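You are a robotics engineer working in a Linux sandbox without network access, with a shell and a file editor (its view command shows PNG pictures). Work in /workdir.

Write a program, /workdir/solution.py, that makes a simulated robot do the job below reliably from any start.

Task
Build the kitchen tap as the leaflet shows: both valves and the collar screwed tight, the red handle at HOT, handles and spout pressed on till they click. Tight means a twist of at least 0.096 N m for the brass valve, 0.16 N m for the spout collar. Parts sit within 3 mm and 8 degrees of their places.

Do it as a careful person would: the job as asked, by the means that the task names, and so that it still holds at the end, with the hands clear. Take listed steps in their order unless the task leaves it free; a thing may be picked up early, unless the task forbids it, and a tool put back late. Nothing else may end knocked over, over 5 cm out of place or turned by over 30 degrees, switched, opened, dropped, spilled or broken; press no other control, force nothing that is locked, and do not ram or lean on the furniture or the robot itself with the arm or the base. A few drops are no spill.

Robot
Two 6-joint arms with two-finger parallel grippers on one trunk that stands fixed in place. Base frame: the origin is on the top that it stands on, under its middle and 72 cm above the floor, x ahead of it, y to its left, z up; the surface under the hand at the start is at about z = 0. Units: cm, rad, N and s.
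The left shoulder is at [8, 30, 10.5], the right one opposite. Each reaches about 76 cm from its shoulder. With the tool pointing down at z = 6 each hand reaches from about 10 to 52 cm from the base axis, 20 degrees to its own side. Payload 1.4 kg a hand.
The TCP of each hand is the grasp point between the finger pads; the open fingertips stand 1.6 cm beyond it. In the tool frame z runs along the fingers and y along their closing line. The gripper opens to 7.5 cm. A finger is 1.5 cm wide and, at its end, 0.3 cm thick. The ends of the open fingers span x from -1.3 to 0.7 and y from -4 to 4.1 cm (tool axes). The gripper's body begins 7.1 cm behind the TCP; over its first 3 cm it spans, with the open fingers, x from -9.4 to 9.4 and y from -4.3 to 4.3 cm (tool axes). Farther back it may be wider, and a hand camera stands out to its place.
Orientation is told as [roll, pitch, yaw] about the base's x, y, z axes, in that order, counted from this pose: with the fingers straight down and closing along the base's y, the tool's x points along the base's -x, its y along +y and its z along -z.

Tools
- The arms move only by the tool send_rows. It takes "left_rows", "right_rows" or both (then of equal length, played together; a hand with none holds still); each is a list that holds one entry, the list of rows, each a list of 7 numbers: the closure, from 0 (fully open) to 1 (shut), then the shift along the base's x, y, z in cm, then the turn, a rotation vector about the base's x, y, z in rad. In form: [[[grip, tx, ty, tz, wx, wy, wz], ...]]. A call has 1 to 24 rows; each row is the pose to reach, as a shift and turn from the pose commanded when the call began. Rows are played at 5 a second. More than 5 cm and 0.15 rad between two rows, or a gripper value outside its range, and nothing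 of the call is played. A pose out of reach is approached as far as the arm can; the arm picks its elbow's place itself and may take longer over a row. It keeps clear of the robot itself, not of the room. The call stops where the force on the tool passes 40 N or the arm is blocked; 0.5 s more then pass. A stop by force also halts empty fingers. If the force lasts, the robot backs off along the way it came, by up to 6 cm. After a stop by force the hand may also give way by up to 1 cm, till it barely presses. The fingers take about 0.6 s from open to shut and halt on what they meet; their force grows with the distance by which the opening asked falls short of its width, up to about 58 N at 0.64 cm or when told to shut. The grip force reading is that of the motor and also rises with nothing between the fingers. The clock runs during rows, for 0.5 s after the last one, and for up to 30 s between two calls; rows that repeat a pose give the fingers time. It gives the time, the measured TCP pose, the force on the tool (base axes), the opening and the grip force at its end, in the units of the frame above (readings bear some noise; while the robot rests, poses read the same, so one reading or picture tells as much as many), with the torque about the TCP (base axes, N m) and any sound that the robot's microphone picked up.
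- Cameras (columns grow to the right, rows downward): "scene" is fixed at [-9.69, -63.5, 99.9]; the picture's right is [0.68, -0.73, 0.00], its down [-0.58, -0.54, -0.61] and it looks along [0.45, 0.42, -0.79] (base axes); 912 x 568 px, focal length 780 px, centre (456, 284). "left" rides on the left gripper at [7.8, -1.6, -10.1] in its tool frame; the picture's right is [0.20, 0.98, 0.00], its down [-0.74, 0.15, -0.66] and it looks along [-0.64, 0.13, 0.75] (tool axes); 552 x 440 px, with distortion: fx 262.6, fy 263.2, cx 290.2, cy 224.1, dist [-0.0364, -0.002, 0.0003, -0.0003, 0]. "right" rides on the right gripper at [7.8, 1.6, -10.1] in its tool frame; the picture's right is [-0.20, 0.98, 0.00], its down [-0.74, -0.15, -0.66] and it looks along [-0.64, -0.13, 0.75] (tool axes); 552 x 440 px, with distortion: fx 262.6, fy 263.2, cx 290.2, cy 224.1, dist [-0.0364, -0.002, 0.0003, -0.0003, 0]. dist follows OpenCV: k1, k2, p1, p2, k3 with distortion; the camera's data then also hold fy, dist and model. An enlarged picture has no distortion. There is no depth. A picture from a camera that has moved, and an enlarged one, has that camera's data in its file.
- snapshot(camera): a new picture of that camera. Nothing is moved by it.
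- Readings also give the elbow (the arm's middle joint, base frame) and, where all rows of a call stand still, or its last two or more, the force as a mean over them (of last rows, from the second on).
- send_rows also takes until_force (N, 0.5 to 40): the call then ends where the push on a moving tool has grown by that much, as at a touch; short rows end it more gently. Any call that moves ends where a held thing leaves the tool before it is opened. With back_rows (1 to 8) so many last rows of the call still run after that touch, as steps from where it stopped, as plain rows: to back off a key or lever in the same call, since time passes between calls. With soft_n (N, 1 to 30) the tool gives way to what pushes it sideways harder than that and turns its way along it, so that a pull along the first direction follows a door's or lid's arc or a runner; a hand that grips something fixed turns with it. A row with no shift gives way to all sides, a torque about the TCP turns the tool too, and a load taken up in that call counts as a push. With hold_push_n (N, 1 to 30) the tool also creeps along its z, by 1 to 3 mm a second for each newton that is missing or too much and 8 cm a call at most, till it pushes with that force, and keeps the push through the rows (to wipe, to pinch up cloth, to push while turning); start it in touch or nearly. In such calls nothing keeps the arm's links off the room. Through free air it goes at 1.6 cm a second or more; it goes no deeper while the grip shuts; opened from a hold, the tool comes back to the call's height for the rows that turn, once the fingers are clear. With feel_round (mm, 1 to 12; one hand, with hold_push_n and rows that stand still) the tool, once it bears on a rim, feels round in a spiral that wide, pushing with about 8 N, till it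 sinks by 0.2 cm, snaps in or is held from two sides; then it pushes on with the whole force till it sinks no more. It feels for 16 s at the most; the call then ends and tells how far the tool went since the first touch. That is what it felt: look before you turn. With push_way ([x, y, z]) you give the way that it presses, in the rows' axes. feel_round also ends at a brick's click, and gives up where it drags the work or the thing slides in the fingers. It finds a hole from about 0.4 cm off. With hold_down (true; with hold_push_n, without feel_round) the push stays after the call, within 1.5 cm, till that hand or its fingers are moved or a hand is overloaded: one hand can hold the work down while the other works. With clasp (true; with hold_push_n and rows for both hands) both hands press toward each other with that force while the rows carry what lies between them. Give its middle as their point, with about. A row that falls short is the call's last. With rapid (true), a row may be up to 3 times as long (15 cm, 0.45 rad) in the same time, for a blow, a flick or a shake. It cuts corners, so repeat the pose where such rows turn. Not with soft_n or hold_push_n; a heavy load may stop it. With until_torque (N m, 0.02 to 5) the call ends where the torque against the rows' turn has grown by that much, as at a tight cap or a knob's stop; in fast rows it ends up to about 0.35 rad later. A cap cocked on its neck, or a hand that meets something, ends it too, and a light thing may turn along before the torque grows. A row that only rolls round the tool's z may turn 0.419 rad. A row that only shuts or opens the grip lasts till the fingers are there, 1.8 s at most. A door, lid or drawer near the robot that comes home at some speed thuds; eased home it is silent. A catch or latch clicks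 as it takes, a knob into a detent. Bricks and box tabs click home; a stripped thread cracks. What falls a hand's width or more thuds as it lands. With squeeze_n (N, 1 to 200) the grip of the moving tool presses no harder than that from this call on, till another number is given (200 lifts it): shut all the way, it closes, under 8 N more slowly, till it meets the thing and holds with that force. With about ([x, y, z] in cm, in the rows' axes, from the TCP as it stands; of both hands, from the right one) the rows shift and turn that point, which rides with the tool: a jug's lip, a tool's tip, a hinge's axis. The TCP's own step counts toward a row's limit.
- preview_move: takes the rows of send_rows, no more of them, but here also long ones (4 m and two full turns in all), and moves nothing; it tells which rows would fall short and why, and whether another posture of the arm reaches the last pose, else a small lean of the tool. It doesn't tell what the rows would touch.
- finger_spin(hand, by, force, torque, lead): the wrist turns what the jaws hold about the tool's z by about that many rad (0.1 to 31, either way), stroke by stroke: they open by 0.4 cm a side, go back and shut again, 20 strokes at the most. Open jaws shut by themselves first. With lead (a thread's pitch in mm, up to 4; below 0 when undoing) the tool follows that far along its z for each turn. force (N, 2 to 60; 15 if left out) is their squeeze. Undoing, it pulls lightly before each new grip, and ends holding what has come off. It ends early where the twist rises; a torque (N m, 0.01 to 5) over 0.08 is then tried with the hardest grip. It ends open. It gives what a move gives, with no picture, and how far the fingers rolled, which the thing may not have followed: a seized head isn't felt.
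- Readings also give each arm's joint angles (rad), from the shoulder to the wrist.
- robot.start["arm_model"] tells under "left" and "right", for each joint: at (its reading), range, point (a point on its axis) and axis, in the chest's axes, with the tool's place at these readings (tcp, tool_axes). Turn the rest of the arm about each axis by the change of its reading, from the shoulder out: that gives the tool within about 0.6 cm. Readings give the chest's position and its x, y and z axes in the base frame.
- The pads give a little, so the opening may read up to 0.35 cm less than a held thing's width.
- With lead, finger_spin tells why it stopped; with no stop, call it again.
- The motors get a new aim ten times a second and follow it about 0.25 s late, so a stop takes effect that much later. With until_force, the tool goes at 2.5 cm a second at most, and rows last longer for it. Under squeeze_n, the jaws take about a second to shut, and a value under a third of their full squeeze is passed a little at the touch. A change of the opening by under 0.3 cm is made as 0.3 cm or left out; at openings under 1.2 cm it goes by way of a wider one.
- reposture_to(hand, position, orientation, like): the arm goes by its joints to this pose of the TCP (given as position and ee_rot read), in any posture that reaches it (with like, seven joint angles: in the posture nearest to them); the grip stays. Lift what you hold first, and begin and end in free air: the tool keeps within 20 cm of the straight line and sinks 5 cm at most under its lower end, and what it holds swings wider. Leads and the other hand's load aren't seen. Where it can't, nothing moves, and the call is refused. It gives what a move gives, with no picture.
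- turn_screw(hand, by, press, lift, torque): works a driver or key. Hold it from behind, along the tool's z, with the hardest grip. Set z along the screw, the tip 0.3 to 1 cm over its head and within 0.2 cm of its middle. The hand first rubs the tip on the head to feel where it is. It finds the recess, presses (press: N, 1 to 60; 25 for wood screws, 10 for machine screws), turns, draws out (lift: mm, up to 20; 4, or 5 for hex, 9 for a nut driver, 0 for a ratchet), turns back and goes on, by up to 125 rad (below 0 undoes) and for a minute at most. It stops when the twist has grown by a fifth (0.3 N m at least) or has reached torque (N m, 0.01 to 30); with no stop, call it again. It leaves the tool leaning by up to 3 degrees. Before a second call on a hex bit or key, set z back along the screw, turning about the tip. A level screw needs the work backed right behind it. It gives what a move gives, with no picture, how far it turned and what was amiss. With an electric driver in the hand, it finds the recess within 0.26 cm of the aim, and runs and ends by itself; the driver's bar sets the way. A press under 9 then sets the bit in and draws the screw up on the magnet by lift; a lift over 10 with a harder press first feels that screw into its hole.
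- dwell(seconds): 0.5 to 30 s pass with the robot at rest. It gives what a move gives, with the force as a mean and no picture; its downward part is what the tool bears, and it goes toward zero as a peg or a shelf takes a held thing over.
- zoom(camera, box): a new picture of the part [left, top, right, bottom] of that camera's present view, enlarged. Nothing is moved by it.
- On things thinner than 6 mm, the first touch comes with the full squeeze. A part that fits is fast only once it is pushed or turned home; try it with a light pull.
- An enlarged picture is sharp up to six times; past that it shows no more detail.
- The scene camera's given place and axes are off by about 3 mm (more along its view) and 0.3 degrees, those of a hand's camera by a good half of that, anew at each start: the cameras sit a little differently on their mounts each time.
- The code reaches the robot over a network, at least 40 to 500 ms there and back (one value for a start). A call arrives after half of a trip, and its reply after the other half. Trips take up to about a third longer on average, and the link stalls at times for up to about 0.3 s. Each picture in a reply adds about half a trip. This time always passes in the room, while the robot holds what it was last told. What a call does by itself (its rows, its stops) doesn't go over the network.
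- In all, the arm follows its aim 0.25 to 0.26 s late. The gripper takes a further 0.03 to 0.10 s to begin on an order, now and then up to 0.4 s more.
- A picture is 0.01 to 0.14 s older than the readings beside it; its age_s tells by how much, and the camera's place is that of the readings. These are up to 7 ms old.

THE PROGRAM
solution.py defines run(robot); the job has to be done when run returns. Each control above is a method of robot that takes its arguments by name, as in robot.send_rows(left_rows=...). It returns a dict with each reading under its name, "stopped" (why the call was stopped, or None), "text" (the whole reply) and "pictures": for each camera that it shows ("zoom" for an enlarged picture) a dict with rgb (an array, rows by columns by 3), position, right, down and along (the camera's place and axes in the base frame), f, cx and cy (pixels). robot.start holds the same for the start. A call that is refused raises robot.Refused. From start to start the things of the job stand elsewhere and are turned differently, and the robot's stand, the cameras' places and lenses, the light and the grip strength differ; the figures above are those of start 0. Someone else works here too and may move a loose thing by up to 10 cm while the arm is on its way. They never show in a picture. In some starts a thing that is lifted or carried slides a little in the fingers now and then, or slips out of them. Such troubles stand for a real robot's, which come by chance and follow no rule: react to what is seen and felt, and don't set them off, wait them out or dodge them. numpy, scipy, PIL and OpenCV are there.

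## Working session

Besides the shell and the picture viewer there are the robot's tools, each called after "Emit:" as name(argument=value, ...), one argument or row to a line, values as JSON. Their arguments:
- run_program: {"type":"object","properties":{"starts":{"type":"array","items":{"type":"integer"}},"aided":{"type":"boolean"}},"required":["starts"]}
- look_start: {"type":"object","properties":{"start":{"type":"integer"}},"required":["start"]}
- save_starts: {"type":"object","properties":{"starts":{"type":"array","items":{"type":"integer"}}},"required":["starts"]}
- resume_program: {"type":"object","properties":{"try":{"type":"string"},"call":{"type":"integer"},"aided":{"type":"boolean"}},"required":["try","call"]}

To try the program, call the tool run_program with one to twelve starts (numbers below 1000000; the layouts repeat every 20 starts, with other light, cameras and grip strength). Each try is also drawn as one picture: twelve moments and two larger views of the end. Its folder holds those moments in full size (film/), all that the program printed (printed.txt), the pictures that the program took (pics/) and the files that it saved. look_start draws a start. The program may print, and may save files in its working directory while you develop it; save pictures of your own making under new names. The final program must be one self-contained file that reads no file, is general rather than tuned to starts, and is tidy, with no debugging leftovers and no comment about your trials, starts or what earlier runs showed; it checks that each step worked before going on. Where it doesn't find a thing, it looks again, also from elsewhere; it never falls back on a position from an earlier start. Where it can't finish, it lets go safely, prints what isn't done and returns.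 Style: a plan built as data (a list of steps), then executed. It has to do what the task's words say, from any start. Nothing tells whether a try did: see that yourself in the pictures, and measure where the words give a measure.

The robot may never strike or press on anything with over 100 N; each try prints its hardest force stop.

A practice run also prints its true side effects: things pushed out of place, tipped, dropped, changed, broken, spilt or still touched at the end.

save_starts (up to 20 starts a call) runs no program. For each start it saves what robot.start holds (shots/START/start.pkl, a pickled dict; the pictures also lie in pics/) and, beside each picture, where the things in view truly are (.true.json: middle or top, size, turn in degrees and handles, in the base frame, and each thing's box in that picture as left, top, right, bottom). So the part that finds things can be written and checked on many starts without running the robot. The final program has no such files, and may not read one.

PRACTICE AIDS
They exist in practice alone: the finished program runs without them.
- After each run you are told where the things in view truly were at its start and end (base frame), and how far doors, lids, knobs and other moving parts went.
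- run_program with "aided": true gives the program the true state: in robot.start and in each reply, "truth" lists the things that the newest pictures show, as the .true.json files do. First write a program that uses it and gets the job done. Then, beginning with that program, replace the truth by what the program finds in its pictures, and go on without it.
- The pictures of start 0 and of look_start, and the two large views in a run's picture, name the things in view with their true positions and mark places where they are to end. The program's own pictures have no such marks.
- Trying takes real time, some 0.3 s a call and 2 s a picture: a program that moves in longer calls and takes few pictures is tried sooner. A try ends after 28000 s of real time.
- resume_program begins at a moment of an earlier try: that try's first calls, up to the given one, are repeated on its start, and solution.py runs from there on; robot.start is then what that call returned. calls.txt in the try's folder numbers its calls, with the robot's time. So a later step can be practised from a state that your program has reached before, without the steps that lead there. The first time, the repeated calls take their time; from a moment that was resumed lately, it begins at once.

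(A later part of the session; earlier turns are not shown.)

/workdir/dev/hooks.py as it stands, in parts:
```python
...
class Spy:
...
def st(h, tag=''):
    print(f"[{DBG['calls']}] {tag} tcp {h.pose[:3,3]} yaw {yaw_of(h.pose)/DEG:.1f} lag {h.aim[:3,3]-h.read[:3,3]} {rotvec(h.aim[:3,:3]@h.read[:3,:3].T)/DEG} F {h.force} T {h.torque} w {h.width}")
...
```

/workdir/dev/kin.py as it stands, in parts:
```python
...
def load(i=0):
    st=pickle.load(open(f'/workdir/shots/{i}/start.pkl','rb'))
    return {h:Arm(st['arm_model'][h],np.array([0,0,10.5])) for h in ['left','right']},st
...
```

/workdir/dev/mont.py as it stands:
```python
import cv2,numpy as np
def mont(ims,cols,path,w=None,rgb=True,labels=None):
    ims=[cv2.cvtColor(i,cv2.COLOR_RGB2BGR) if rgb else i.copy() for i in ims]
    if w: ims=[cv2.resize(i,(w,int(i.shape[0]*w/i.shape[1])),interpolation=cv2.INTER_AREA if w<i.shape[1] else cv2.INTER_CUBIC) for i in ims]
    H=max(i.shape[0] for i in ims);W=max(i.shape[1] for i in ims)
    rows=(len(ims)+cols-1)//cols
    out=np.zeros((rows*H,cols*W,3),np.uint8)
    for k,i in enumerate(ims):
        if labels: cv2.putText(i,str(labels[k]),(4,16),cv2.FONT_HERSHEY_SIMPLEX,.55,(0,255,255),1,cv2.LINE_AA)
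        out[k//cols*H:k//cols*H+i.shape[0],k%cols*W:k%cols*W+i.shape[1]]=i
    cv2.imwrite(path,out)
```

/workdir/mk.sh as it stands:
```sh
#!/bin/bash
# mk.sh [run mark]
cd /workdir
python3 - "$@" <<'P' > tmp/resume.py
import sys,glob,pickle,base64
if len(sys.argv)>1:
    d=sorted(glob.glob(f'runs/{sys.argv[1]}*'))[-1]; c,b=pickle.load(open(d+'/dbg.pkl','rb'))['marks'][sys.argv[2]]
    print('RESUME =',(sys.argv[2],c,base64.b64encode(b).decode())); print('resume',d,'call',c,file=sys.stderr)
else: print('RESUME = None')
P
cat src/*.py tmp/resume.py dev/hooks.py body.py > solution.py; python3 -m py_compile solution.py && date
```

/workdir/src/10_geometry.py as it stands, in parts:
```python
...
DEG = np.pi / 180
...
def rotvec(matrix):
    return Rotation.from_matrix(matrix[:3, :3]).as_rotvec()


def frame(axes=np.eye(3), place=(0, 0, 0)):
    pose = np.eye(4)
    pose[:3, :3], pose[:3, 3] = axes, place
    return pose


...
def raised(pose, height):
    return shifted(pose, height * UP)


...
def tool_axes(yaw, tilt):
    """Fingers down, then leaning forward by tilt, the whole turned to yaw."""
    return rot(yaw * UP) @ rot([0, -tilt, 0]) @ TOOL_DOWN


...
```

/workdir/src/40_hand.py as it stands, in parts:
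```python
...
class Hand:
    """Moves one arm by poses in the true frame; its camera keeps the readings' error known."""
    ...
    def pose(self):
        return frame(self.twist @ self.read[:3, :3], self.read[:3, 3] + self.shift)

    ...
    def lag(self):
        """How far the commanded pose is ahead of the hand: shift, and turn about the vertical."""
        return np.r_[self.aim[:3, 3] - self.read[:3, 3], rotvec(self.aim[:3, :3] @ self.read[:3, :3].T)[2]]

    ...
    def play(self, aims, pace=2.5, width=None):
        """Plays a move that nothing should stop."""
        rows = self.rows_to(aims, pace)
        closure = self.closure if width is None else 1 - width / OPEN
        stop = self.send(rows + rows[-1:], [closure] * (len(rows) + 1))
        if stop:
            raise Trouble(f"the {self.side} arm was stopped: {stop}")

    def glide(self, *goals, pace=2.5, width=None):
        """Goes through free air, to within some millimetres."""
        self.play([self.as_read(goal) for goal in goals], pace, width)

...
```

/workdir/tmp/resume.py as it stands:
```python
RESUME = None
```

```bash
cd /workdir && cat runs/011*/printed.txt | grep -v 'stroke [2-9] ' | sed 's/ lag \[[^]]*\] \[/ [/; s/  */ /g' | cut -c1-210 | head -125
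```

```text
 fit#0 [1] other 0.66 d=[ 0.04 -0.24 0.04] rot=[ 0.02 -0.64 -0.08]
True [0.06 0.24 0.04]
 fit#1 [2] other 0.68 d=[0.09 0.25 0.09] rot=[ 0.01 -0.64 -0.02]
True [ 0.11 -0.25 0.09]
== mark 0 at call 2
plan valve COLD left [ 28. -30. -54.32]
 fit#2 [7] tap 0.62 d=[ 0.29 0.02 -0.18] rot=[ 1.73 -1.78 0.06]
 fit#3 [8] valve 0.75 d=[-0.02 -0.08 -0.19] rot=[-0.15 0.16 0.05]
 fit#4 [11] valve 0.74 d=[ 0.05 -0.03 0.01] rot=[-0.27 0.01 -0.09]
 fit#5 [13] valve 0.73 d=[0.01 0.01 0.01] rot=[-0.25 0.05 0.02]
 fit#6 [15] valve 0.76 d=[-0.04 0.08 0.12] rot=[ 0.3 -0.1 -0.02]
[16] took est [35.23 13.09 5.38] lean 1.3 true ([35.2, 13.2, 5.5], -90.0, 1) tcp [34.81 13.32 6.88] yaw -30.0 [-0.5 -0.9 -0.16] F [ 0.8 -0.5 -1.9] T [-0.04 -0.02 -0.03] w 1.64
 fit#7 [19] tap 0.53 d=[-0.13 -0.47 0.06] rot=[-1.93 0.07 0.14]
 fit#8 [20] valve 0.79 d=[ 0. -0. -0.] rot=[-0.24 -0.11 0.1 ]
 fit#9 [28] tap 0.53 d=[-0.06 0.14 0.34] rot=[ 1.27 -1.73 0.8 ]
 fit#10 [36] tap 0.49 d=[-0.22 -0.04 0.09] rot=[ 0.3 -0.86 0.58]
[38] lined est [ 36.5 -12.54 12.31] lean 0.4 true ([36.4, -12.4, 12.5], -114.0, 3) tcp [ 36.22 -12.13 13.81] yaw -55.7 [-1.06 -1.08 -0.32] F [ 0.6 0.7 -0.9] T [-0.01 0.01 -0.05] w 1.64
[39] lower [-0.07 0.09 1.31] tcp [ 36.14 -12.01 13.65] yaw -55.7 [-1.02 -1.05 -0.32] F [ 3.7 -3.2 1.5] T [0.01 0.05 0. ] w 1.64
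[40] lower [ 0.02 -0.06 1.08] tcp [ 36.22 -12.15 13.42] yaw -55.6 [-0.83 -0.92 -0.32] F [ 2.4 -2.9 1.4] T [-0.02 0.06 -0.02] w 1.64
[41] lower [ 0.05 -0.16 0.89] tcp [ 36.24 -12.23 13.23] yaw -55.6 [-0.49 -0.7 -0.31] F [ 3.5 -4. 2.1] T [-0.02 0.02 0.02] w 1.64
[42] lower [ 0.03 -0.16 0.2 ] tcp [ 36.22 -12.22 12.54] yaw -55.7 [-0.49 -0.7 -0.2 ] F [ 1. -0.1 -1.6] T [-0.04 0.04 -0.03] w 1.64
[43] lower [ 0.04 -0.14 0.04] tcp [ 36.22 -12.2 12.38] yaw -55.6 [-0.39 -0.64 -0.31] F [ 2.8 -3.2 1.7] T [ 0.03 0.06 -0.02] w 1.64
 fit#11 [46] valve 0.79 d=[ 0.14 0.07 -0.27] rot=[-1.31 2.11 0.27]
[46] put short 0.04 est [ 36.69 -12.55 10.58] lean 0.0 true ([36.5, -12.5, 10.8], -114.0, 0) tcp [ 36.35 -12.14 12.27] yaw -55.7 [ 0.01 -0.02 0.06] F [ 1.3 -2. 1. ] T [ 0.02 -0.04 0. ] w 3.04
== mark 1 at call 47
 fit#12 [53] tap 0.56 d=[-0.33 -0.81 -0.41] rot=[-1.22 0.74 0.84]
 fit#13 [54] valve 0.75 d=[-0.18 0.05 0.18] rot=[-0.25 2. 0.6 ]
 fit#14 [56] valve 0.73 d=[ 0.14 -0.05 -0.01] rot=[ 0.82 1.8 60. ]
 est [ 36.65 -12.55 10.74] lean 0.0 true ([36.5, -12.5, 10.8], -114.0, 0)
[60] stroke 0 119 tcp [ 36.52 -12.49 12.41] yaw -53.4 [ 0.14 0.24 -0.67] F [-2.9 -1.4 0.3] T [-0.04 -0.02 0.03] w 1.64
[66] stroke 1 239 tcp [ 36.46 -12.4 12.46] yaw -54.0 [ 0.22 0.69 -0.54] F [-2.6 -1.3 0.4] T [-0.13 0.07 0.09] w 1.64
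 fit#15 [74] valve 0.71 d=[-0.1 -0.07 -0. ] rot=[-0.36 2.26 -0.31]
 est [ 36.55 -12.62 10.56] lean 0.0 true ([36.4, -12.5, 10.7], -112.0, 0)
 fit#16 [92] valve 0.73 d=[ 0.03 -0.03 0.03] rot=[-0.38 2.34 -2.02]
 est [ 36.58 -12.65 10.41] lean 0.0 true ([36.4, -12.5, 10.5], -113.0, 0)
 fit#17 [113] valve 0.71 d=[-0. 0.03 0. ] rot=[-0.5 2.24 -0.55]
 est [ 36.57 -12.62 10.23] lean 0.0 true ([36.4, -12.5, 10.3], -111.0, 0)
[124] stroke 10 1313 tcp [ 36.4 -12.4 11.83] yaw -50.6 [-0.2 0.69 -0.6 ] F [-2.5 -1.2 -0.1] T [-0.08 0.06 0.07] w 1.64
 [132] send_rows: stopped in row 16 (right hand): the torque grew by the amount asked; the commanded pose is now the measured one ['stopped in row 16 (right hand): the torque grew by the amount asked; the comma
[132] stroke 11 1430 tcp [ 36.42 -12.46 11.7 ] yaw -46.8 [0. 0. 0.] F [0.9 1.8 0.6] T [-0.07 0.11 -0.04] w 1.68
[134] tighten est [ 36.57 -12.62 10.05] lean 0.0 true ([36.4, -12.5, 10.1], -107.0, 0) tcp [ 36.42 -12.46 11.7 ] yaw -47.0 [ 0.04 -0.04 -1.01] F [ 1.1 0.5 -0.7] T [-0.27 0.27 0.13] w 1.64
[135] tighten est [ 36.57 -12.62 10.05] lean 0.0 true ([36.4, -12.5, 10.1], -108.0, 0) tcp [ 36.43 -12.45 11.7 ] yaw -47.8 [-0.04 0.04 -1.44] F [0.3 0.2 0.1] T [-0.28 0.27 0.2 ] w 1.64
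[136] tighten est [ 36.57 -12.62 10.05] lean 0.0 true ([36.4, -12.5, 10.1], -109.0, 0) tcp [ 36.43 -12.45 11.7 ] yaw -49.0 [-0.04 0.04 -1.44] F [ 0.5 0.5 -1.2] T [-0.32 0.35 0.18] w 1.64
[137] tighten est [ 36.57 -12.62 10.05] lean 0.0 true ([36.4, -12.5, 10.1], -110.0, 0) tcp [ 36.44 -12.47 11.7 ] yaw -49.8 [-0.11 0.13 -1.86] F [-0.2 0.4 0.8] T [-0.28 0.27 0.21] w 1.64
[138] tighten est [ 36.57 -12.62 10.05] lean 0.0 true ([36.4, -12.5, 10.1], -111.0, 0) tcp [ 36.44 -12.47 11.7 ] yaw -51.3 [-0.13 0.25 -1.6 ] F [-0.5 0.5 -0.5] T [-0.28 0.32 0.2 ] w 1.64
[139] tighten est [ 36.57 -12.62 10.05] lean 0.0 true ([36.4, -12.5, 10.1], -113.0, 0) tcp [ 36.42 -12.42 11.7 ] yaw -52.6 [-0.17 0.22 -1.48] F [-1.5 -0.9 -0.4] T [-0.24 0.28 0.18] w 1.64
[140] tighten est [ 36.57 -12.62 10.05] lean 0.0 true ([36.4, -12.5, 10.1], -113.0, 0) tcp [ 36.45 -12.46 11.71] yaw -53.5 [-0.21 0.19 -1.77] F [-0.2 -0.6 -0.6] T [-0.27 0.29 0.22] w 1.64
[141] tighten est [ 36.57 -12.62 10.05] lean 0.0 true ([36.4, -12.5, 10.1], -114.0, 0) tcp [ 36.45 -12.45 11.71] yaw -54.4 [-0.22 0.32 -2.02] F [ 0.4 0.8 -0.5] T [-0.25 0.33 0.3 ] w 1.64
[142] tighten est [ 36.57 -12.62 10.05] lean 0.0 true ([36.4, -12.5, 10.1], -114.0, 0) tcp [ 36.45 -12.44 11.73] yaw -55.1 [ 0.01 -0.12 -2.58] F [-0.1 0. -0.1] T [-0.3 0.33 0.42] w 1.6
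 fit#18 [144] valve 0.73 d=[-0.05 0. -0.04] rot=[-0.46 2.22 -7.41]
[144] tight est [ 36.53 -12.62 10.01] lean 0.0 true ([36.4, -12.5, 10.1], -114.0, 0) tcp [ 36.36 -12.37 11.75] yaw -57.3 [-0.34 0.07 -0.41] F [ 0.7 0. -0.6] T [0.02 0.04 0.03] w 3.44
== mark 2 at call 145
plan valve HOT left [ 12. -30. -39.89]
 fit#19 [150] tap 0.53 d=[-0.45 0.54 -0.28] rot=[ 1.16 0.96 -2.19]
 fit#20 [151] valve 0.73 d=[-0.06 -0.22 -0.64] rot=[-0.53 1.7 -0.34]
 fit#21 [154] valve 0.67 d=[ 0.12 0.02 -0.02] rot=[ 0.28 1.96 60.25]
 fit#22 [157] valve 0.66 d=[ 0.08 0.12 -0.03] rot=[-0.77 1.83 0.28]
 fit#23 [159] valve 0.78 d=[ 0.1 -0.06 0.21] rot=[ 0.92 0.32 -0.35]
[160] took est [42.71 12.81 4.77] lean 2.0 true ([42.6, 13.0, 5.4], -91.0, 2) tcp [42.42 12.97 6.24] yaw -30.9 [-0.3 -0.27 -0.23] F [-0.3 0.6 -2.1] T [ 0. -0.03 -0.01] w 1.64
 fit#24 [163] tap 0.55 d=[-0.04 -0.28 -0.23] rot=[-1.02 1.37 -0.38]
 fit#25 [164] valve 0.76 d=[-0.01 0. 0.01] rot=[-0.11 -0.09 -0.04]
 fit#26 [166] tap 0.55 d=[ 0.17 0.09 -0.04] rot=[-0.26 0.33 0.33]
 fit#27 [169] tap 0.55 d=[-0.02 -0.01 -0.02] rot=[-0.01 0.07 -0.07]
[172] lined est [36.47 4.51 12.53] lean 1.1 true ([36.6, 4.5, 12.6], -100.0, 1) tcp [36.17 4.74 13.97] yaw -39.3 [-1.04 -0.55 -0.46] F [ 2.7 -2.6 -0.1] T [0. 0. 0.02] w 1.64
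[173] lower [-0.01 0.05 1.34] tcp [36.14 4.75 13.63] yaw -39.3 [-1.04 -0.55 -0.46] F [ 2.2 -2.1 0.9] T [0.05 0.02 0.03] w 1.64
[174] lower [-0.07 -0.02 1.07] tcp [36.1 4.69 13.36] yaw -39.3 [-0.83 -0.74 -0.44] F [ 2.6 -1.8 0.8] T [0.05 0.03 0.03] w 1.64
[175] lower [-0.08 -0.03 0.68] tcp [36.09 4.68 12.97] yaw -39.3 [-0.83 -0.74 -0.44] F [ 1.8 -1.8 0. ] T [0.04 0.02 0.06] w 1.64
[176] lower [-0.07 -0.04 0.22] tcp [36.1 4.67 12.51] yaw -39.3 [-0.83 -0.74 -0.44] F [ 0.5 -1.8 0.3] T [0.04 0.03 0. ] w 1.64
[177] lower [-0.07 -0.04 -0.04] tcp [36.11 4.68 12.25] yaw -39.4 [-0.79 -0.85 -0.41] F [ 2.4 -2.5 0.9] T [ 0. 0.06 -0.01] w 1.64
 fit#28 [180] valve 0.74 d=[ 0.02 0.08 -0.04] rot=[ 0. -0.17 -0.46]
[180] put short -0.04 est [36.37 4.47 10.72] lean 0.0 true ([36.5, 4.5, 10.8], -100.0, 0) tcp [36.07 4.71 12.18] yaw -39.3 [-0.08 -0.07 -0.02] F [-0.3 -0.4 0. ] T [ 0.01 -0.01 -0.04] w 3.04
== mark 3 at call 181
 fit#29 [184] tap 0.55 d=[ 0.02 -0. -0.01] rot=[ 0.01 -0.05 0.07]
 fit#30 [185] valve 0.72 d=[0.03 0.06 0.04] rot=[ 0.04 -0.26 0.02]
 fit#31 [187] valve 0.71 d=[-0.01 -0.05 -0.01] rot=[-0.1 -0.17 0.33]
 est [36.39 4.48 10.75] lean 0.0 true ([36.5, 4.5, 10.8], -100.0, 0)
[194] stroke 0 120 tcp [36.39 4.66 12.15] yaw -99.3 [ 0.77 0.38 -0.07] F [-3.3 0.8 -1.1] T [0. 0.01 0.05] w 1.64
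[200] stroke 1 240 tcp [36.35 4.56 12.32] yaw -99.3 [ 0.81 0.51 -0.05] F [ 1.2 -2.7 0.1] T [ 0.06 -0.03 0.07] w 1.6
 fit#32 [209] valve 0.75 d=[ 0.13 0.09 -0.13] rot=[ 0.13 -0.02 0.2 ]
 est [36.52 4.57 10.44] lean 0.0 true ([36.4, 4.5, 10.7], -99.0, 0)
 fit#33 [230] valve 0.74 d=[-0.03 -0. 0.03] rot=[ 0.04 -0.08 0.24]
 est [36.49 4.57 10.29] lean 0.0 true ([36.4, 4.5, 10.5], -99.0, 0)
 fit#34 [250] valve 0.74 d=[ 0.03 0.02 -0.01] rot=[ 0.06 -0.16 59.65]
 est [36.52 4.59 10.1 ] lean 0.0 true ([36.4, 4.5, 10.3], -99.0, 0)
[261] stroke 10 1321 tcp [36.39 4.55 11.56] yaw -99.9 [1.3 0.21 0.11] F [-5.2 1.7 0.3] T [ 0.13 -0.04 0.07] w 1.6
 [267] send_rows: stopped in row 16 (left hand): the torque grew by the amount asked; the commanded pose is now the measured one ['stopped in row 16 (left hand): the torque grew by the amount asked; the command
[267] stroke 11 1435 tcp [36.31 4.32 11.7 ] yaw -94.0 [0. 0. 0.] F [ 1.9 -0.2 1.3] T [-0.03 0.04 -0.12] w 1.6
[269] tighten est [36.52 4.59 9.92] lean 0.0 true ([36.4, 4.5, 10.1], -94.0, 0) tcp [36.32 4.34 11.69] yaw -94.1 [-0. -0. -1.09] F [-0.1 -0.5 0.4] T [0.04 0. 0.08] w 1.6
[270] tighten est [36.52 4.59 9.92] lean 0.0 true ([36.4, 4.5, 10.1], -95.0, 0) tcp [36.33 4.35 11.69] yaw -94.6 [-0.04 0.11 -1.75] F [-0.2 -0.4 -0.5] T [ 0.09 -0.01 0.18] w 1.6
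[271] tighten est [36.52 4.59 9.92] lean 0.0 true ([36.4, 4.5, 10.1], -96.0, 0) tcp [36.33 4.35 11.69] yaw -95.7 [ 0.09 0.21 -1.84] F [-0.9 -0.8 0.2] T [0.06 0.01 0.15] w 1.6
[272] tighten est [36.52 4.59 9.92] lean 0.0 true ([36.4, 4.5, 10.1], -96.0, 0) tcp [36.31 4.34 11.69] yaw -96.5 [ 0.11 0.31 -2.21] F [-0.3 -1.3 0.3] T [0.05 0.02 0.19] w 1.6
[273] tighten est [36.52 4.59 9.92] lean 0.0 true ([36.4, 4.5, 10.1], -98.0, 0) tcp [36.31 4.35 11.69] yaw -98.1 [ 0.12 0.37 -1.83] F [-0.5 0.1 0. ] T [0.05 0.04 0.19] w 1.6
[274] tighten est [36.52 4.59 9.92] lean 0.0 true ([36.4, 4.5, 10.1], -99.0, 0) tcp [36.31 4.35 11.69] yaw -99.1 [ 0.14 0.42 -2.01] F [ 1.2 -0.9 0.6] T [0.07 0.09 0.19] w 1.6
[275] tighten est [36.52 4.59 9.92] lean 0.0 true ([36.4, 4.5, 10.1], -100.0, 0) tcp [36.31 4.37 11.68] yaw -100.1 [ 0.14 0.36 -2.22] F [-2.8 1. -0.3] T [ 0.01 -0.04 0.22] w 1.6
[276] tighten est [36.52 4.59 9.92] lean 0.0 true ([36.4, 4.5, 10.1], -100.0, 0) tcp [36.31 4.36 11.68] yaw -100.6 [ 0.15 0.41 -2.92] F [-0.1 -0.5 -0.5] T [ 0.06 -0.06 0.33] w 1.6
 fit#35 [278] valve 0.75 d=[-0.01 -0.04 0.02] rot=[-0.01 -0.12 54.18]
[278] tight est [36.51 4.55 9.95] lean 0.0 true ([36.4, 4.5, 10.1], -100.0, 0) tcp [36.35 4.55 11.71] yaw -102.5 [-0.15 0.25 -1.05] F [-1.1 0.5 -0.3] T [-0.01 0.02 0.04] w 3.36
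== mark 4 at call 279
plan shroud HOT right [20. 10.04 48.49]
 [284] send_rows: None ["right hand out of reach, approached as far as the arm can: row 7 (row 7: the arm would meet the robot's body; short by 0.9 cm and 0.0 rad)"]
 fit#36 [286] shroud 0.74 d=[-0.14 0.46 -0.27] rot=[ 0.55 2.59 -2.94]
 [287] send_rows: None ["right hand out of reach, approached as far as the arm can: row 1 (row 1: the arm would meet the robot's body; short by 0.6 cm and 0.0 rad)"]
 [288] send_rows: None ["right hand out of reach, approached as far as the arm can: row 1 (row 1: the arm would meet the robot's body; short by 0.6 cm and 0.0 rad)"]
 [289] send_rows: None ["right hand out of reach, approached as far as the arm can: row 1 (row 1: the arm would meet the robot's body; short by 0.6 cm and 0.0 rad)"]
 [290] send_rows: None ["right hand out of reach, approached as far as the arm can: row 1 (row 1: the arm would meet the robot's body; short by 0.5 cm and 0.0 rad)"]
 [291] send_rows: None ["right hand out of reach, approached as far as the arm can: row 1 (row 1: the arm would meet the robot's body; short by 0.5 cm and 0.0 rad)"]
 [292] send_rows: None ["right hand out of reach, approached as far as the arm can: row 1 (row 1: the arm would meet the robot's body; short by 0.5 cm and 0.0 rad)"]
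 [293] send_rows: None ["right hand out of reach, approached as far as the arm can: row 1 (row 1: the arm would meet the robot's body; short by 0.5 cm and 0.0 rad)"]
 [294] send_rows: None ["right hand out of reach, approached as far as the arm can: row 1 (row 1: the arm would meet the robot's body; short by 0.6 cm and 0.0 rad)"]
 fit#37 [295] shroud 0.74 d=[ 0.04 -0. -0.04] rot=[ 0.52 2.63 -2.72]
 [296] send_rows: None ["right hand out of reach, approached as far as the arm can: row 1 (row 1: the arm would meet the robot's body; short by 0.6 cm and 0.0 rad)"]
 [297] send_rows: None ["right hand out of reach, approached as far as the arm can: row 1 (row 1: the arm would meet the robot's body; short by 0.6 cm and 0.0 rad)"]
 [298] send_rows: None ["right hand out of reach, approached as far as the arm can: row 1 (row 1: the arm would meet the robot's body; short by 0.6 cm and 0.0 rad)"]
 [299] send_rows: None ["right hand out of reach, approached as far as the arm can: row 1 (row 1: the arm would meet the robot's body; short by 0.6 cm and 0.0 rad)"]
 [300] send_rows: None ["right hand out of reach, approached as far as the arm can: row 1 (row 1: the arm would meet the robot's body; short by 0.6 cm and 0.0 rad)"]
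 [301] send_rows: None ["right hand out of reach, approached as far as the arm can: row 1 (row 1: the arm would meet the robot's body; short by 0.5 cm and 0.0 rad)"]
 [302] send_rows: None ["right hand out of reach, approached as far as the arm can: row 1 (row 1: the arm would meet the robot's body; short by 0.6 cm and 0.0 rad)"]
 fit#38 [303] shroud 0.71 d=[ 0.01 -0. 0. ] rot=[0.61 2.6 2.44]
 [304] send_rows: None ["right hand out of reach, approached as far as the arm can: row 1 (row 1: the arm would meet the robot's body; short by 0.6 cm and 0.0 rad)"]
 [305] send_rows: None ["right hand out of reach, approached as far as the arm can: row 1 (row 1: the arm would meet the robot's body; short by 0.6 cm and 0.0 rad)"]
 [306] send_rows: None ["right hand out of reach, approached as far as the arm can: row 1 (row 1: the arm would meet the robot's body; short by 0.6 cm and 0.0 rad)"]
 [307] send_rows: None ["right hand out of reach, approached as far as the arm can: row 1 (row 1: the arm would meet the robot's body; short by 0.5 cm and 0.0 rad)"]
 [308] send_rows: None ["right hand out of reach, approached as far as the arm can: row 1 (row 1: the arm would meet the robot's body; short by 0.6 cm and 0.0 rad)"]
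 [309] send_rows: None ["right hand out of reach, approached as far as the arm can: row 1 (row 1: the arm would meet the robot's body; short by 0.5 cm and 0.0 rad)"]
 [310] send_rows: None ["right hand out of reach, approached as far as the arm can: row 1 (row 1: the arm would meet the robot's body; short by 0.5 cm and 0.0 rad)"]
```

```bash
cd /workdir && python3 dev/show.py 011 19 28 36 150 163 286 k=1 cols=3; python3 - <<'E'
import sys; sys.path.insert(0,'/workdir/dev')
import pickle,numpy as np
np.set_printoptions(precision=2,suppress=True,linewidth=200)
D=pickle.load(open('/workdir/runs/011_start5/dbg.pkl','rb'))
for c,n,kw,r in D['log']:
    if 18<=c<=38 and n=='send_rows': print(c,len(kw['left_rows'][0]),np.array(kw['left_rows'][0][-1][1:4]),np.array(kw['left_rows'][0][-1][4:])*57.3,r['left_position'],np.array(r['left_ee_rot'])*57.3)
E
```

```text
18 3 [ 0.08 -0.12 -2.76] [4.87 3.5  0.26] [36.43, -11.81, 15.83] [  2.92 -27.27 -55.29]
21 3 [-0.22 -0.63 -0.68] [-2.22  0.1  -0.07] [36.36, -12.45, 14.39] [  1.89 -28.31 -54.89]
22 3 [-0.07  0.03  0.71] [ 0. -0. -0.] [36.26, -12.49, 15.75] [  1.89 -29.39 -54.89]
23 3 [-0.01  0.13 -0.66] [ 0. -0. -0.] [36.23, -12.36, 14.28] [  1.78 -28.13 -54.89]
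24 3 [ 0.08 -0.07  0.82] [ 0. -0. -0.] [36.24, -12.5, 16.26] [  1.78 -29.68 -54.89]
25 3 [ 0.    0.16 -1.18] [ 0. -0.  0.] [36.22, -12.49, 13.76] [  1.6  -28.02 -54.78]
26 4 [0.1  0.06 1.34] [ 0. -0. -0.] [36.19, -12.39, 16.47] [  1.43 -29.68 -54.89]
27 4 [ 0.07  0.07 -1.39] [ 0. -0.  0.] [36.31, -12.41, 13.81] [  1.49 -28.19 -54.89]
29 3 [-0.18 -0.    1.02] [ 0.51 -2.14 -0.01] [36.29, -12.35, 14.61] [  2.87 -28.94 -55.41]
30 2 [-0.04  0.06  0.13] [-0.  0. -0.] [36.24, -12.24, 14.65] [  2.92 -28.59 -55.41]
31 2 [ 0.02 -0.08  0.1 ] [0. 0. 0.] [36.18, -12.29, 15.2] [  2.92 -29.22 -55.52]
32 2 [ 0.06  0.01 -0.46] [ 0.  0. -0.] [36.16, -12.3, 14.54] [  2.92 -28.59 -55.47]
33 2 [ 0.1  -0.02  0.21] [ 0. -0. -0.] [36.21, -12.32, 15.22] [  2.92 -29.28 -55.52]
34 2 [ 0.03  0.04 -0.48] [ 0. -0.  0.] [36.24, -12.34, 14.35] [  2.98 -28.71 -55.52]
35 2 [0.02 0.03 0.4 ] [ 0.  0. -0.] [36.25, -12.29, 14.89] [  3.04 -28.99 -55.52]
37 2 [-0.35 -0.17 -0.03] [ 0.76 -1.42  0.02] [36.06, -12.42, 14.6] [  5.1  -28.88 -56.44]
38 2 [-0.09 -0.01  0.2 ] [0. 0. 0.] [35.98, -12.45, 14.61] [  5.1  -28.82 -56.5 ]
```

View /workdir/tmp/a.png

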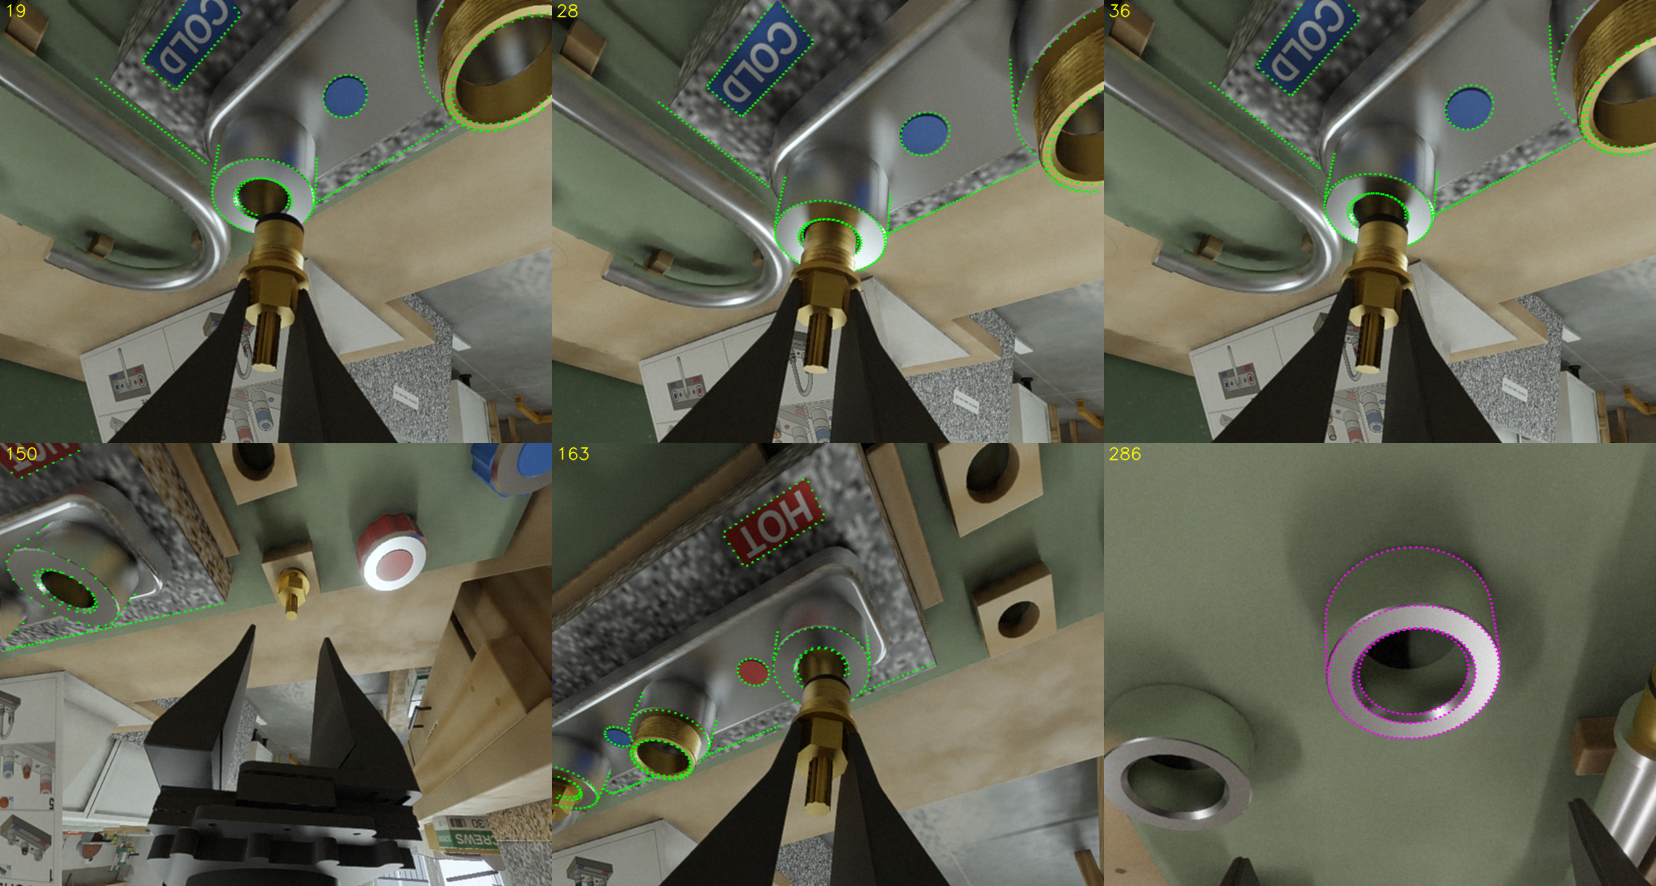

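```bash
cd /workdir && cp body.py dev/body_seq.py && cat > body.py <<'E'
def run(robot):
    robot=Spy(robot)
    L=Hand(robot,'left'); R=Hand(robot,'right')
    def prev(h,pose):
        a=h.aim; row=[0.,*(pose[:3,3]-a[:3,3]),*rotvec(pose[:3,:3]@a[:3,:3].T)]
        return robot._r.preview_move(**{h.side+'_rows':[[[float(x) for x in row]]]})
    first=True
    for z in (3.5,7,12):
      for tilt in (12,24,36):
        out=[]
        for yaw in (0,30,60):
            lo,hi=10,32
            for _ in range(5):
                r=(lo+hi)/2; p=prev(R,frame(tool_axes(yaw*DEG,tilt*DEG),(6+r,-30,z)))
                if first: print(p); first=False
                if 'short' in p['text'] and 'fall short' not in p['text'].replace('no row',''): lo=r
                elif 'meet' in p['text'] or 'out of reach' in p['text']: lo=r
                else: hi=r
            out.append(hi)
        print('z',z,'tilt',tilt,out)
    for r,tilt in ((52,28),(38,15)):
        g=frame(tool_axes(-20*DEG,tilt*DEG),(6+r*np.cos(.35),30-r*np.sin(.35),15))
        L.glide(raised(g,3)); L.glide(g,pace=1.5); st(L)
        for pace in (.6,.1,.03):
            o=[]
            for dz in (-.2,-.2,-.2,.2,.2,.2,-.5,.5,-.1,-.1,-.1,.1,.1,.1):
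                b=L.read[2,3]; L.play([raised(L.aim,dz)],pace); o.append((dz,L.read[2,3]-b,L.lag[2]))
            print(r,pace); print(np.array(o).T)
E
./mk.sh
```

```text
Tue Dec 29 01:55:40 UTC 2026
```

Emit:
run_program(
  starts=[5],
)

```text
start 5: the program ran to its end; ended at 151 s after 223 calls; force stops 0; side effects: none; picture: runs/012_start5/film.png
truly, at the start (base frame, cm): valve shroud middle [24.0, -26.8, 2.1], turned -90.0 degrees; flow limiter middle [25.0, -13.0, 1.8], turned -90.0 degrees; spout bush middle [25.0, -5.5, 2.6], turned -90.0 degrees; brass valve middle [35.5, 13.0, 3.9], turned -90.0 degrees; red tap handle middle [42.5, 19.7, 2.7], turned -90.0 degrees; brass valve middle [42.8, 13.0, 3.9], turned -90.0 degrees; blue tap handle middle [38.3, 25.7, 2.7], turned -90.0 degrees; spout collar middle [25.0, 2.0, 2.3], turned -90.0 degrees; swan neck spout middle [33.2, -27.0, 3.4], turned -125.0 degrees; tap leaflet middle [58.6, -43.6, 13.3], turned -93.0 degrees; tap body middle [36.5, -4.0, 6.0], turned -90.0 degrees; tap kit board middle [32.5, -4.0, 1.4], turned -90.0 degrees; vice jaw middle [41.4, 64.0, 9.3], slid to -0.2 (shut -0.2, open 5.5); worktop end piece middle [72.0, 45.0, 19.4], turned 0.0 degrees; vice handle middle [29.3, 64.0, 5.7], turned to 0.0 degrees (shut 0.0, open 4900.0); orange t-shirt middle [7.7, -59.7, 4.4], its own corners (two of the hem, then the upper outer ends) [[-1.7, -60.5, 0.3], [8.7, -57.9, 0.2], [-0.4, -72.6, 1.2], [0.8, -53.8, 0.1]], the middle of its top edge [18.7, -62.9, 0.5], 12% lying open
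truly, at the end (base frame, cm): valve shroud middle [24.0, -26.8, 2.1], turned -90.0 degrees; flow limiter middle [25.0, -13.0, 1.8], turned -90.0 degrees; spout bush middle [25.0, -5.5, 2.6], turned -90.0 degrees; brass valve middle [35.5, 13.0, 3.9], turned -90.0 degrees; red tap handle middle [42.5, 19.7, 2.7], turned -90.0 degrees; brass valve middle [42.8, 13.0, 3.9], turned -90.0 degrees; blue tap handle middle [38.3, 25.7, 2.7], turned -90.0 degrees; spout collar middle [25.0, 2.0, 2.3], turned -90.0 degrees; swan neck spout middle [33.2, -27.0, 3.4], turned -125.0 degrees; tap leaflet middle [58.6, -43.6, 13.3], turned -93.0 degrees; tap body middle [36.5, -4.0, 6.0], turned -90.0 degrees; tap kit board middle [32.5, -4.0, 1.4], turned -90.0 degrees; worktop end piece middle [72.0, 45.0, 19.4], turned 0.0 degrees; orange t-shirt middle [7.7, -59.7, 4.4], its own corners (two of the hem, then the upper outer ends) [[-1.7, -60.5, 0.3], [8.7, -57.9, 0.2], [-0.4, -72.6, 1.2], [0.8, -53.8, 0.1]], the middle of its top edge [18.7, -62.9, 0.5], 12% lying open
truly, parts that move: vice jaw slides from -2 (shut) to 55 (open) mm: -2 at the start, -2 to -2 on the way, -2 at the end; vice handle turns from 0 (shut) to 4900 (open) degrees: 0 at the start, 0 to 0 on the way, 0 at the end
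{'stopped': None, 'text': 'every row is in reach', 'every row is in reach': '', 'pictures': {}}
z 3.5 tilt 12 [18.25, 16.875, 13.4375]
z 3.5 tilt 24 [21.0, 18.25, 14.125]
z 3.5 tilt 36 [21.0, 18.25, 14.125]
z 7 tilt 12 [16.875, 15.5, 12.75]
z 7 tilt 24 [19.625, 16.875, 13.4375]
z 7 tilt 36 [21.6875, 18.9375, 14.125]
z 12 tilt 12 [10.6875, 10.6875, 10.6875]
z 12 tilt 24 [14.125, 10.6875, 10.6875]
z 12 tilt 36 [18.9375, 13.4375, 10.6875]
   [1] send_rows: None ['left hand out of reach, approached as far as the arm can: row 10 (row 10: joint 4 at its end (1 is at the shoulder); short by 2.5 cm and 0.052 rad)']
[2]  tcp [53.29 13.97 13.9 ] yaw -17.8 lag [ 1.56 -1.8   1.1 ] [-0.24 -3.59 -2.12] F [ 5.2 -1.1  2.3] T [-0.02  0.04  0.01] w 7.52
52 0.6
[[-0.2  -0.2  -0.2   0.2   0.2   0.2  -0.5   0.5  -0.1  -0.1  -0.1   0.1   0.1   0.1 ]
 [-0.37 -0.09 -0.23  0.23  0.25  0.54 -0.72  0.45  0.04 -0.05 -0.15  0.    0.02  0.48]
 [ 1.27  1.16  1.19  1.16  1.11  0.77  0.99  1.04  0.9   0.85  0.9   1.    1.08  0.7 ]]
52 0.1
[[-0.2  -0.2  -0.2   0.2   0.2   0.2  -0.5   0.5  -0.1  -0.1  -0.1   0.1   0.1   0.1 ]
 [-0.32 -0.11 -0.49  0.05  0.51  0.33 -0.64  0.71  0.01  0.   -0.51 -0.02  0.01  0.31]
 [ 0.82  0.73  1.02  1.17  0.86  0.73  0.87  0.66  0.55  0.45  0.86  0.98  1.07  0.86]]
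52 0.03
[[-0.2  -0.2  -0.2   0.2   0.2   0.2  -0.5   0.5  -0.1  -0.1  -0.1   0.1   0.1   0.1 ]
 [-0.08 -0.24 -0.44  0.26  0.39  0.4  -0.73  0.52  0.01  0.01 -0.06  0.    0.    0.11]
 [ 0.74  0.78  1.02  0.96  0.77  0.57  0.8   0.78  0.67  0.56  0.52  0.62  0.72  0.71]]
[46]  tcp [40.12 18.54 14.14] yaw -17.8 lag [ 1.58 -1.57  0.86] [-0.84 -3.33 -2.23] F [ 3.1 -1.2  2. ] T [-0.01  0.03  0.02] w 7.52
38 0.6
[[-0.2  -0.2  -0.2   0.2   0.2   0.2  -0.5   0.5  -0.1  -0.1  -0.1   0.1   0.1   0.1 ]
 [-0.24 -0.21 -0.19  0.    0.01  0.23  0.02  0.12  0.    0.    0.02  0.01  0.    0.11]
 [ 0.9   0.91  0.9   1.1   1.29  1.26  0.74  1.12  1.02  0.92  0.8   0.89  0.99  0.98]]
38 0.1
[[-0.2  -0.2  -0.2   0.2   0.2   0.2  -0.5   0.5  -0.1  -0.1  -0.1   0.1   0.1   0.1 ]
 [ 0.   -0.22 -0.24  0.01  0.05  0.29 -0.17  0.22  0.    0.   -0.03  0.    0.01  0.03]
 [ 0.78  0.8   0.84  1.03  1.18  1.09  0.76  1.04  0.94  0.84  0.77  0.87  0.96  1.03]]
38 0.03
[[-0.2  -0.2  -0.2   0.2   0.2   0.2  -0.5   0.5  -0.1  -0.1  -0.1   0.1   0.1   0.1 ]
 [ 0.   -0.03 -0.21  0.    0.03  0.22 -0.08  0.06  0.02  0.   -0.02  0.    0.01  0.01]
 [ 0.83  0.66  0.67  0.87  1.04  1.02  0.6   1.04  0.92  0.82  0.74  0.84  0.93  1.02]]
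```

```bash
cd /workdir && head -14 runs/012*/printed.txt | cut -c1-400
```

```text
{'stopped': None, 'text': 'every row is in reach', 'every row is in reach': '', 'pictures': {}}
z 3.5 tilt 12 [18.25, 16.875, 13.4375]
z 3.5 tilt 24 [21.0, 18.25, 14.125]
z 3.5 tilt 36 [21.0, 18.25, 14.125]
z 7 tilt 12 [16.875, 15.5, 12.75]
z 7 tilt 24 [19.625, 16.875, 13.4375]
z 7 tilt 36 [21.6875, 18.9375, 14.125]
z 12 tilt 12 [10.6875, 10.6875, 10.6875]
z 12 tilt 24 [14.125, 10.6875, 10.6875]
z 12 tilt 36 [18.9375, 13.4375, 10.6875]
   [1] send_rows: None ['left hand out of reach, approached as far as the arm can: row 10 (row 10: joint 4 at its end (1 is at the shoulder); short by 2.5 cm and 0.052 rad)']
[2]  tcp [53.29 13.97 13.9 ] yaw -17.8 lag [ 1.56 -1.8   1.1 ] [-0.24 -3.59 -2.12] F [ 5.2 -1.1  2.3] T [-0.02  0.04  0.01] w 7.52
52 0.6
[[-0.2  -0.2  -0.2   0.2   0.2   0.2  -0.5   0.5  -0.1  -0.1  -0.1   0.1   0.1   0.1 ]
```

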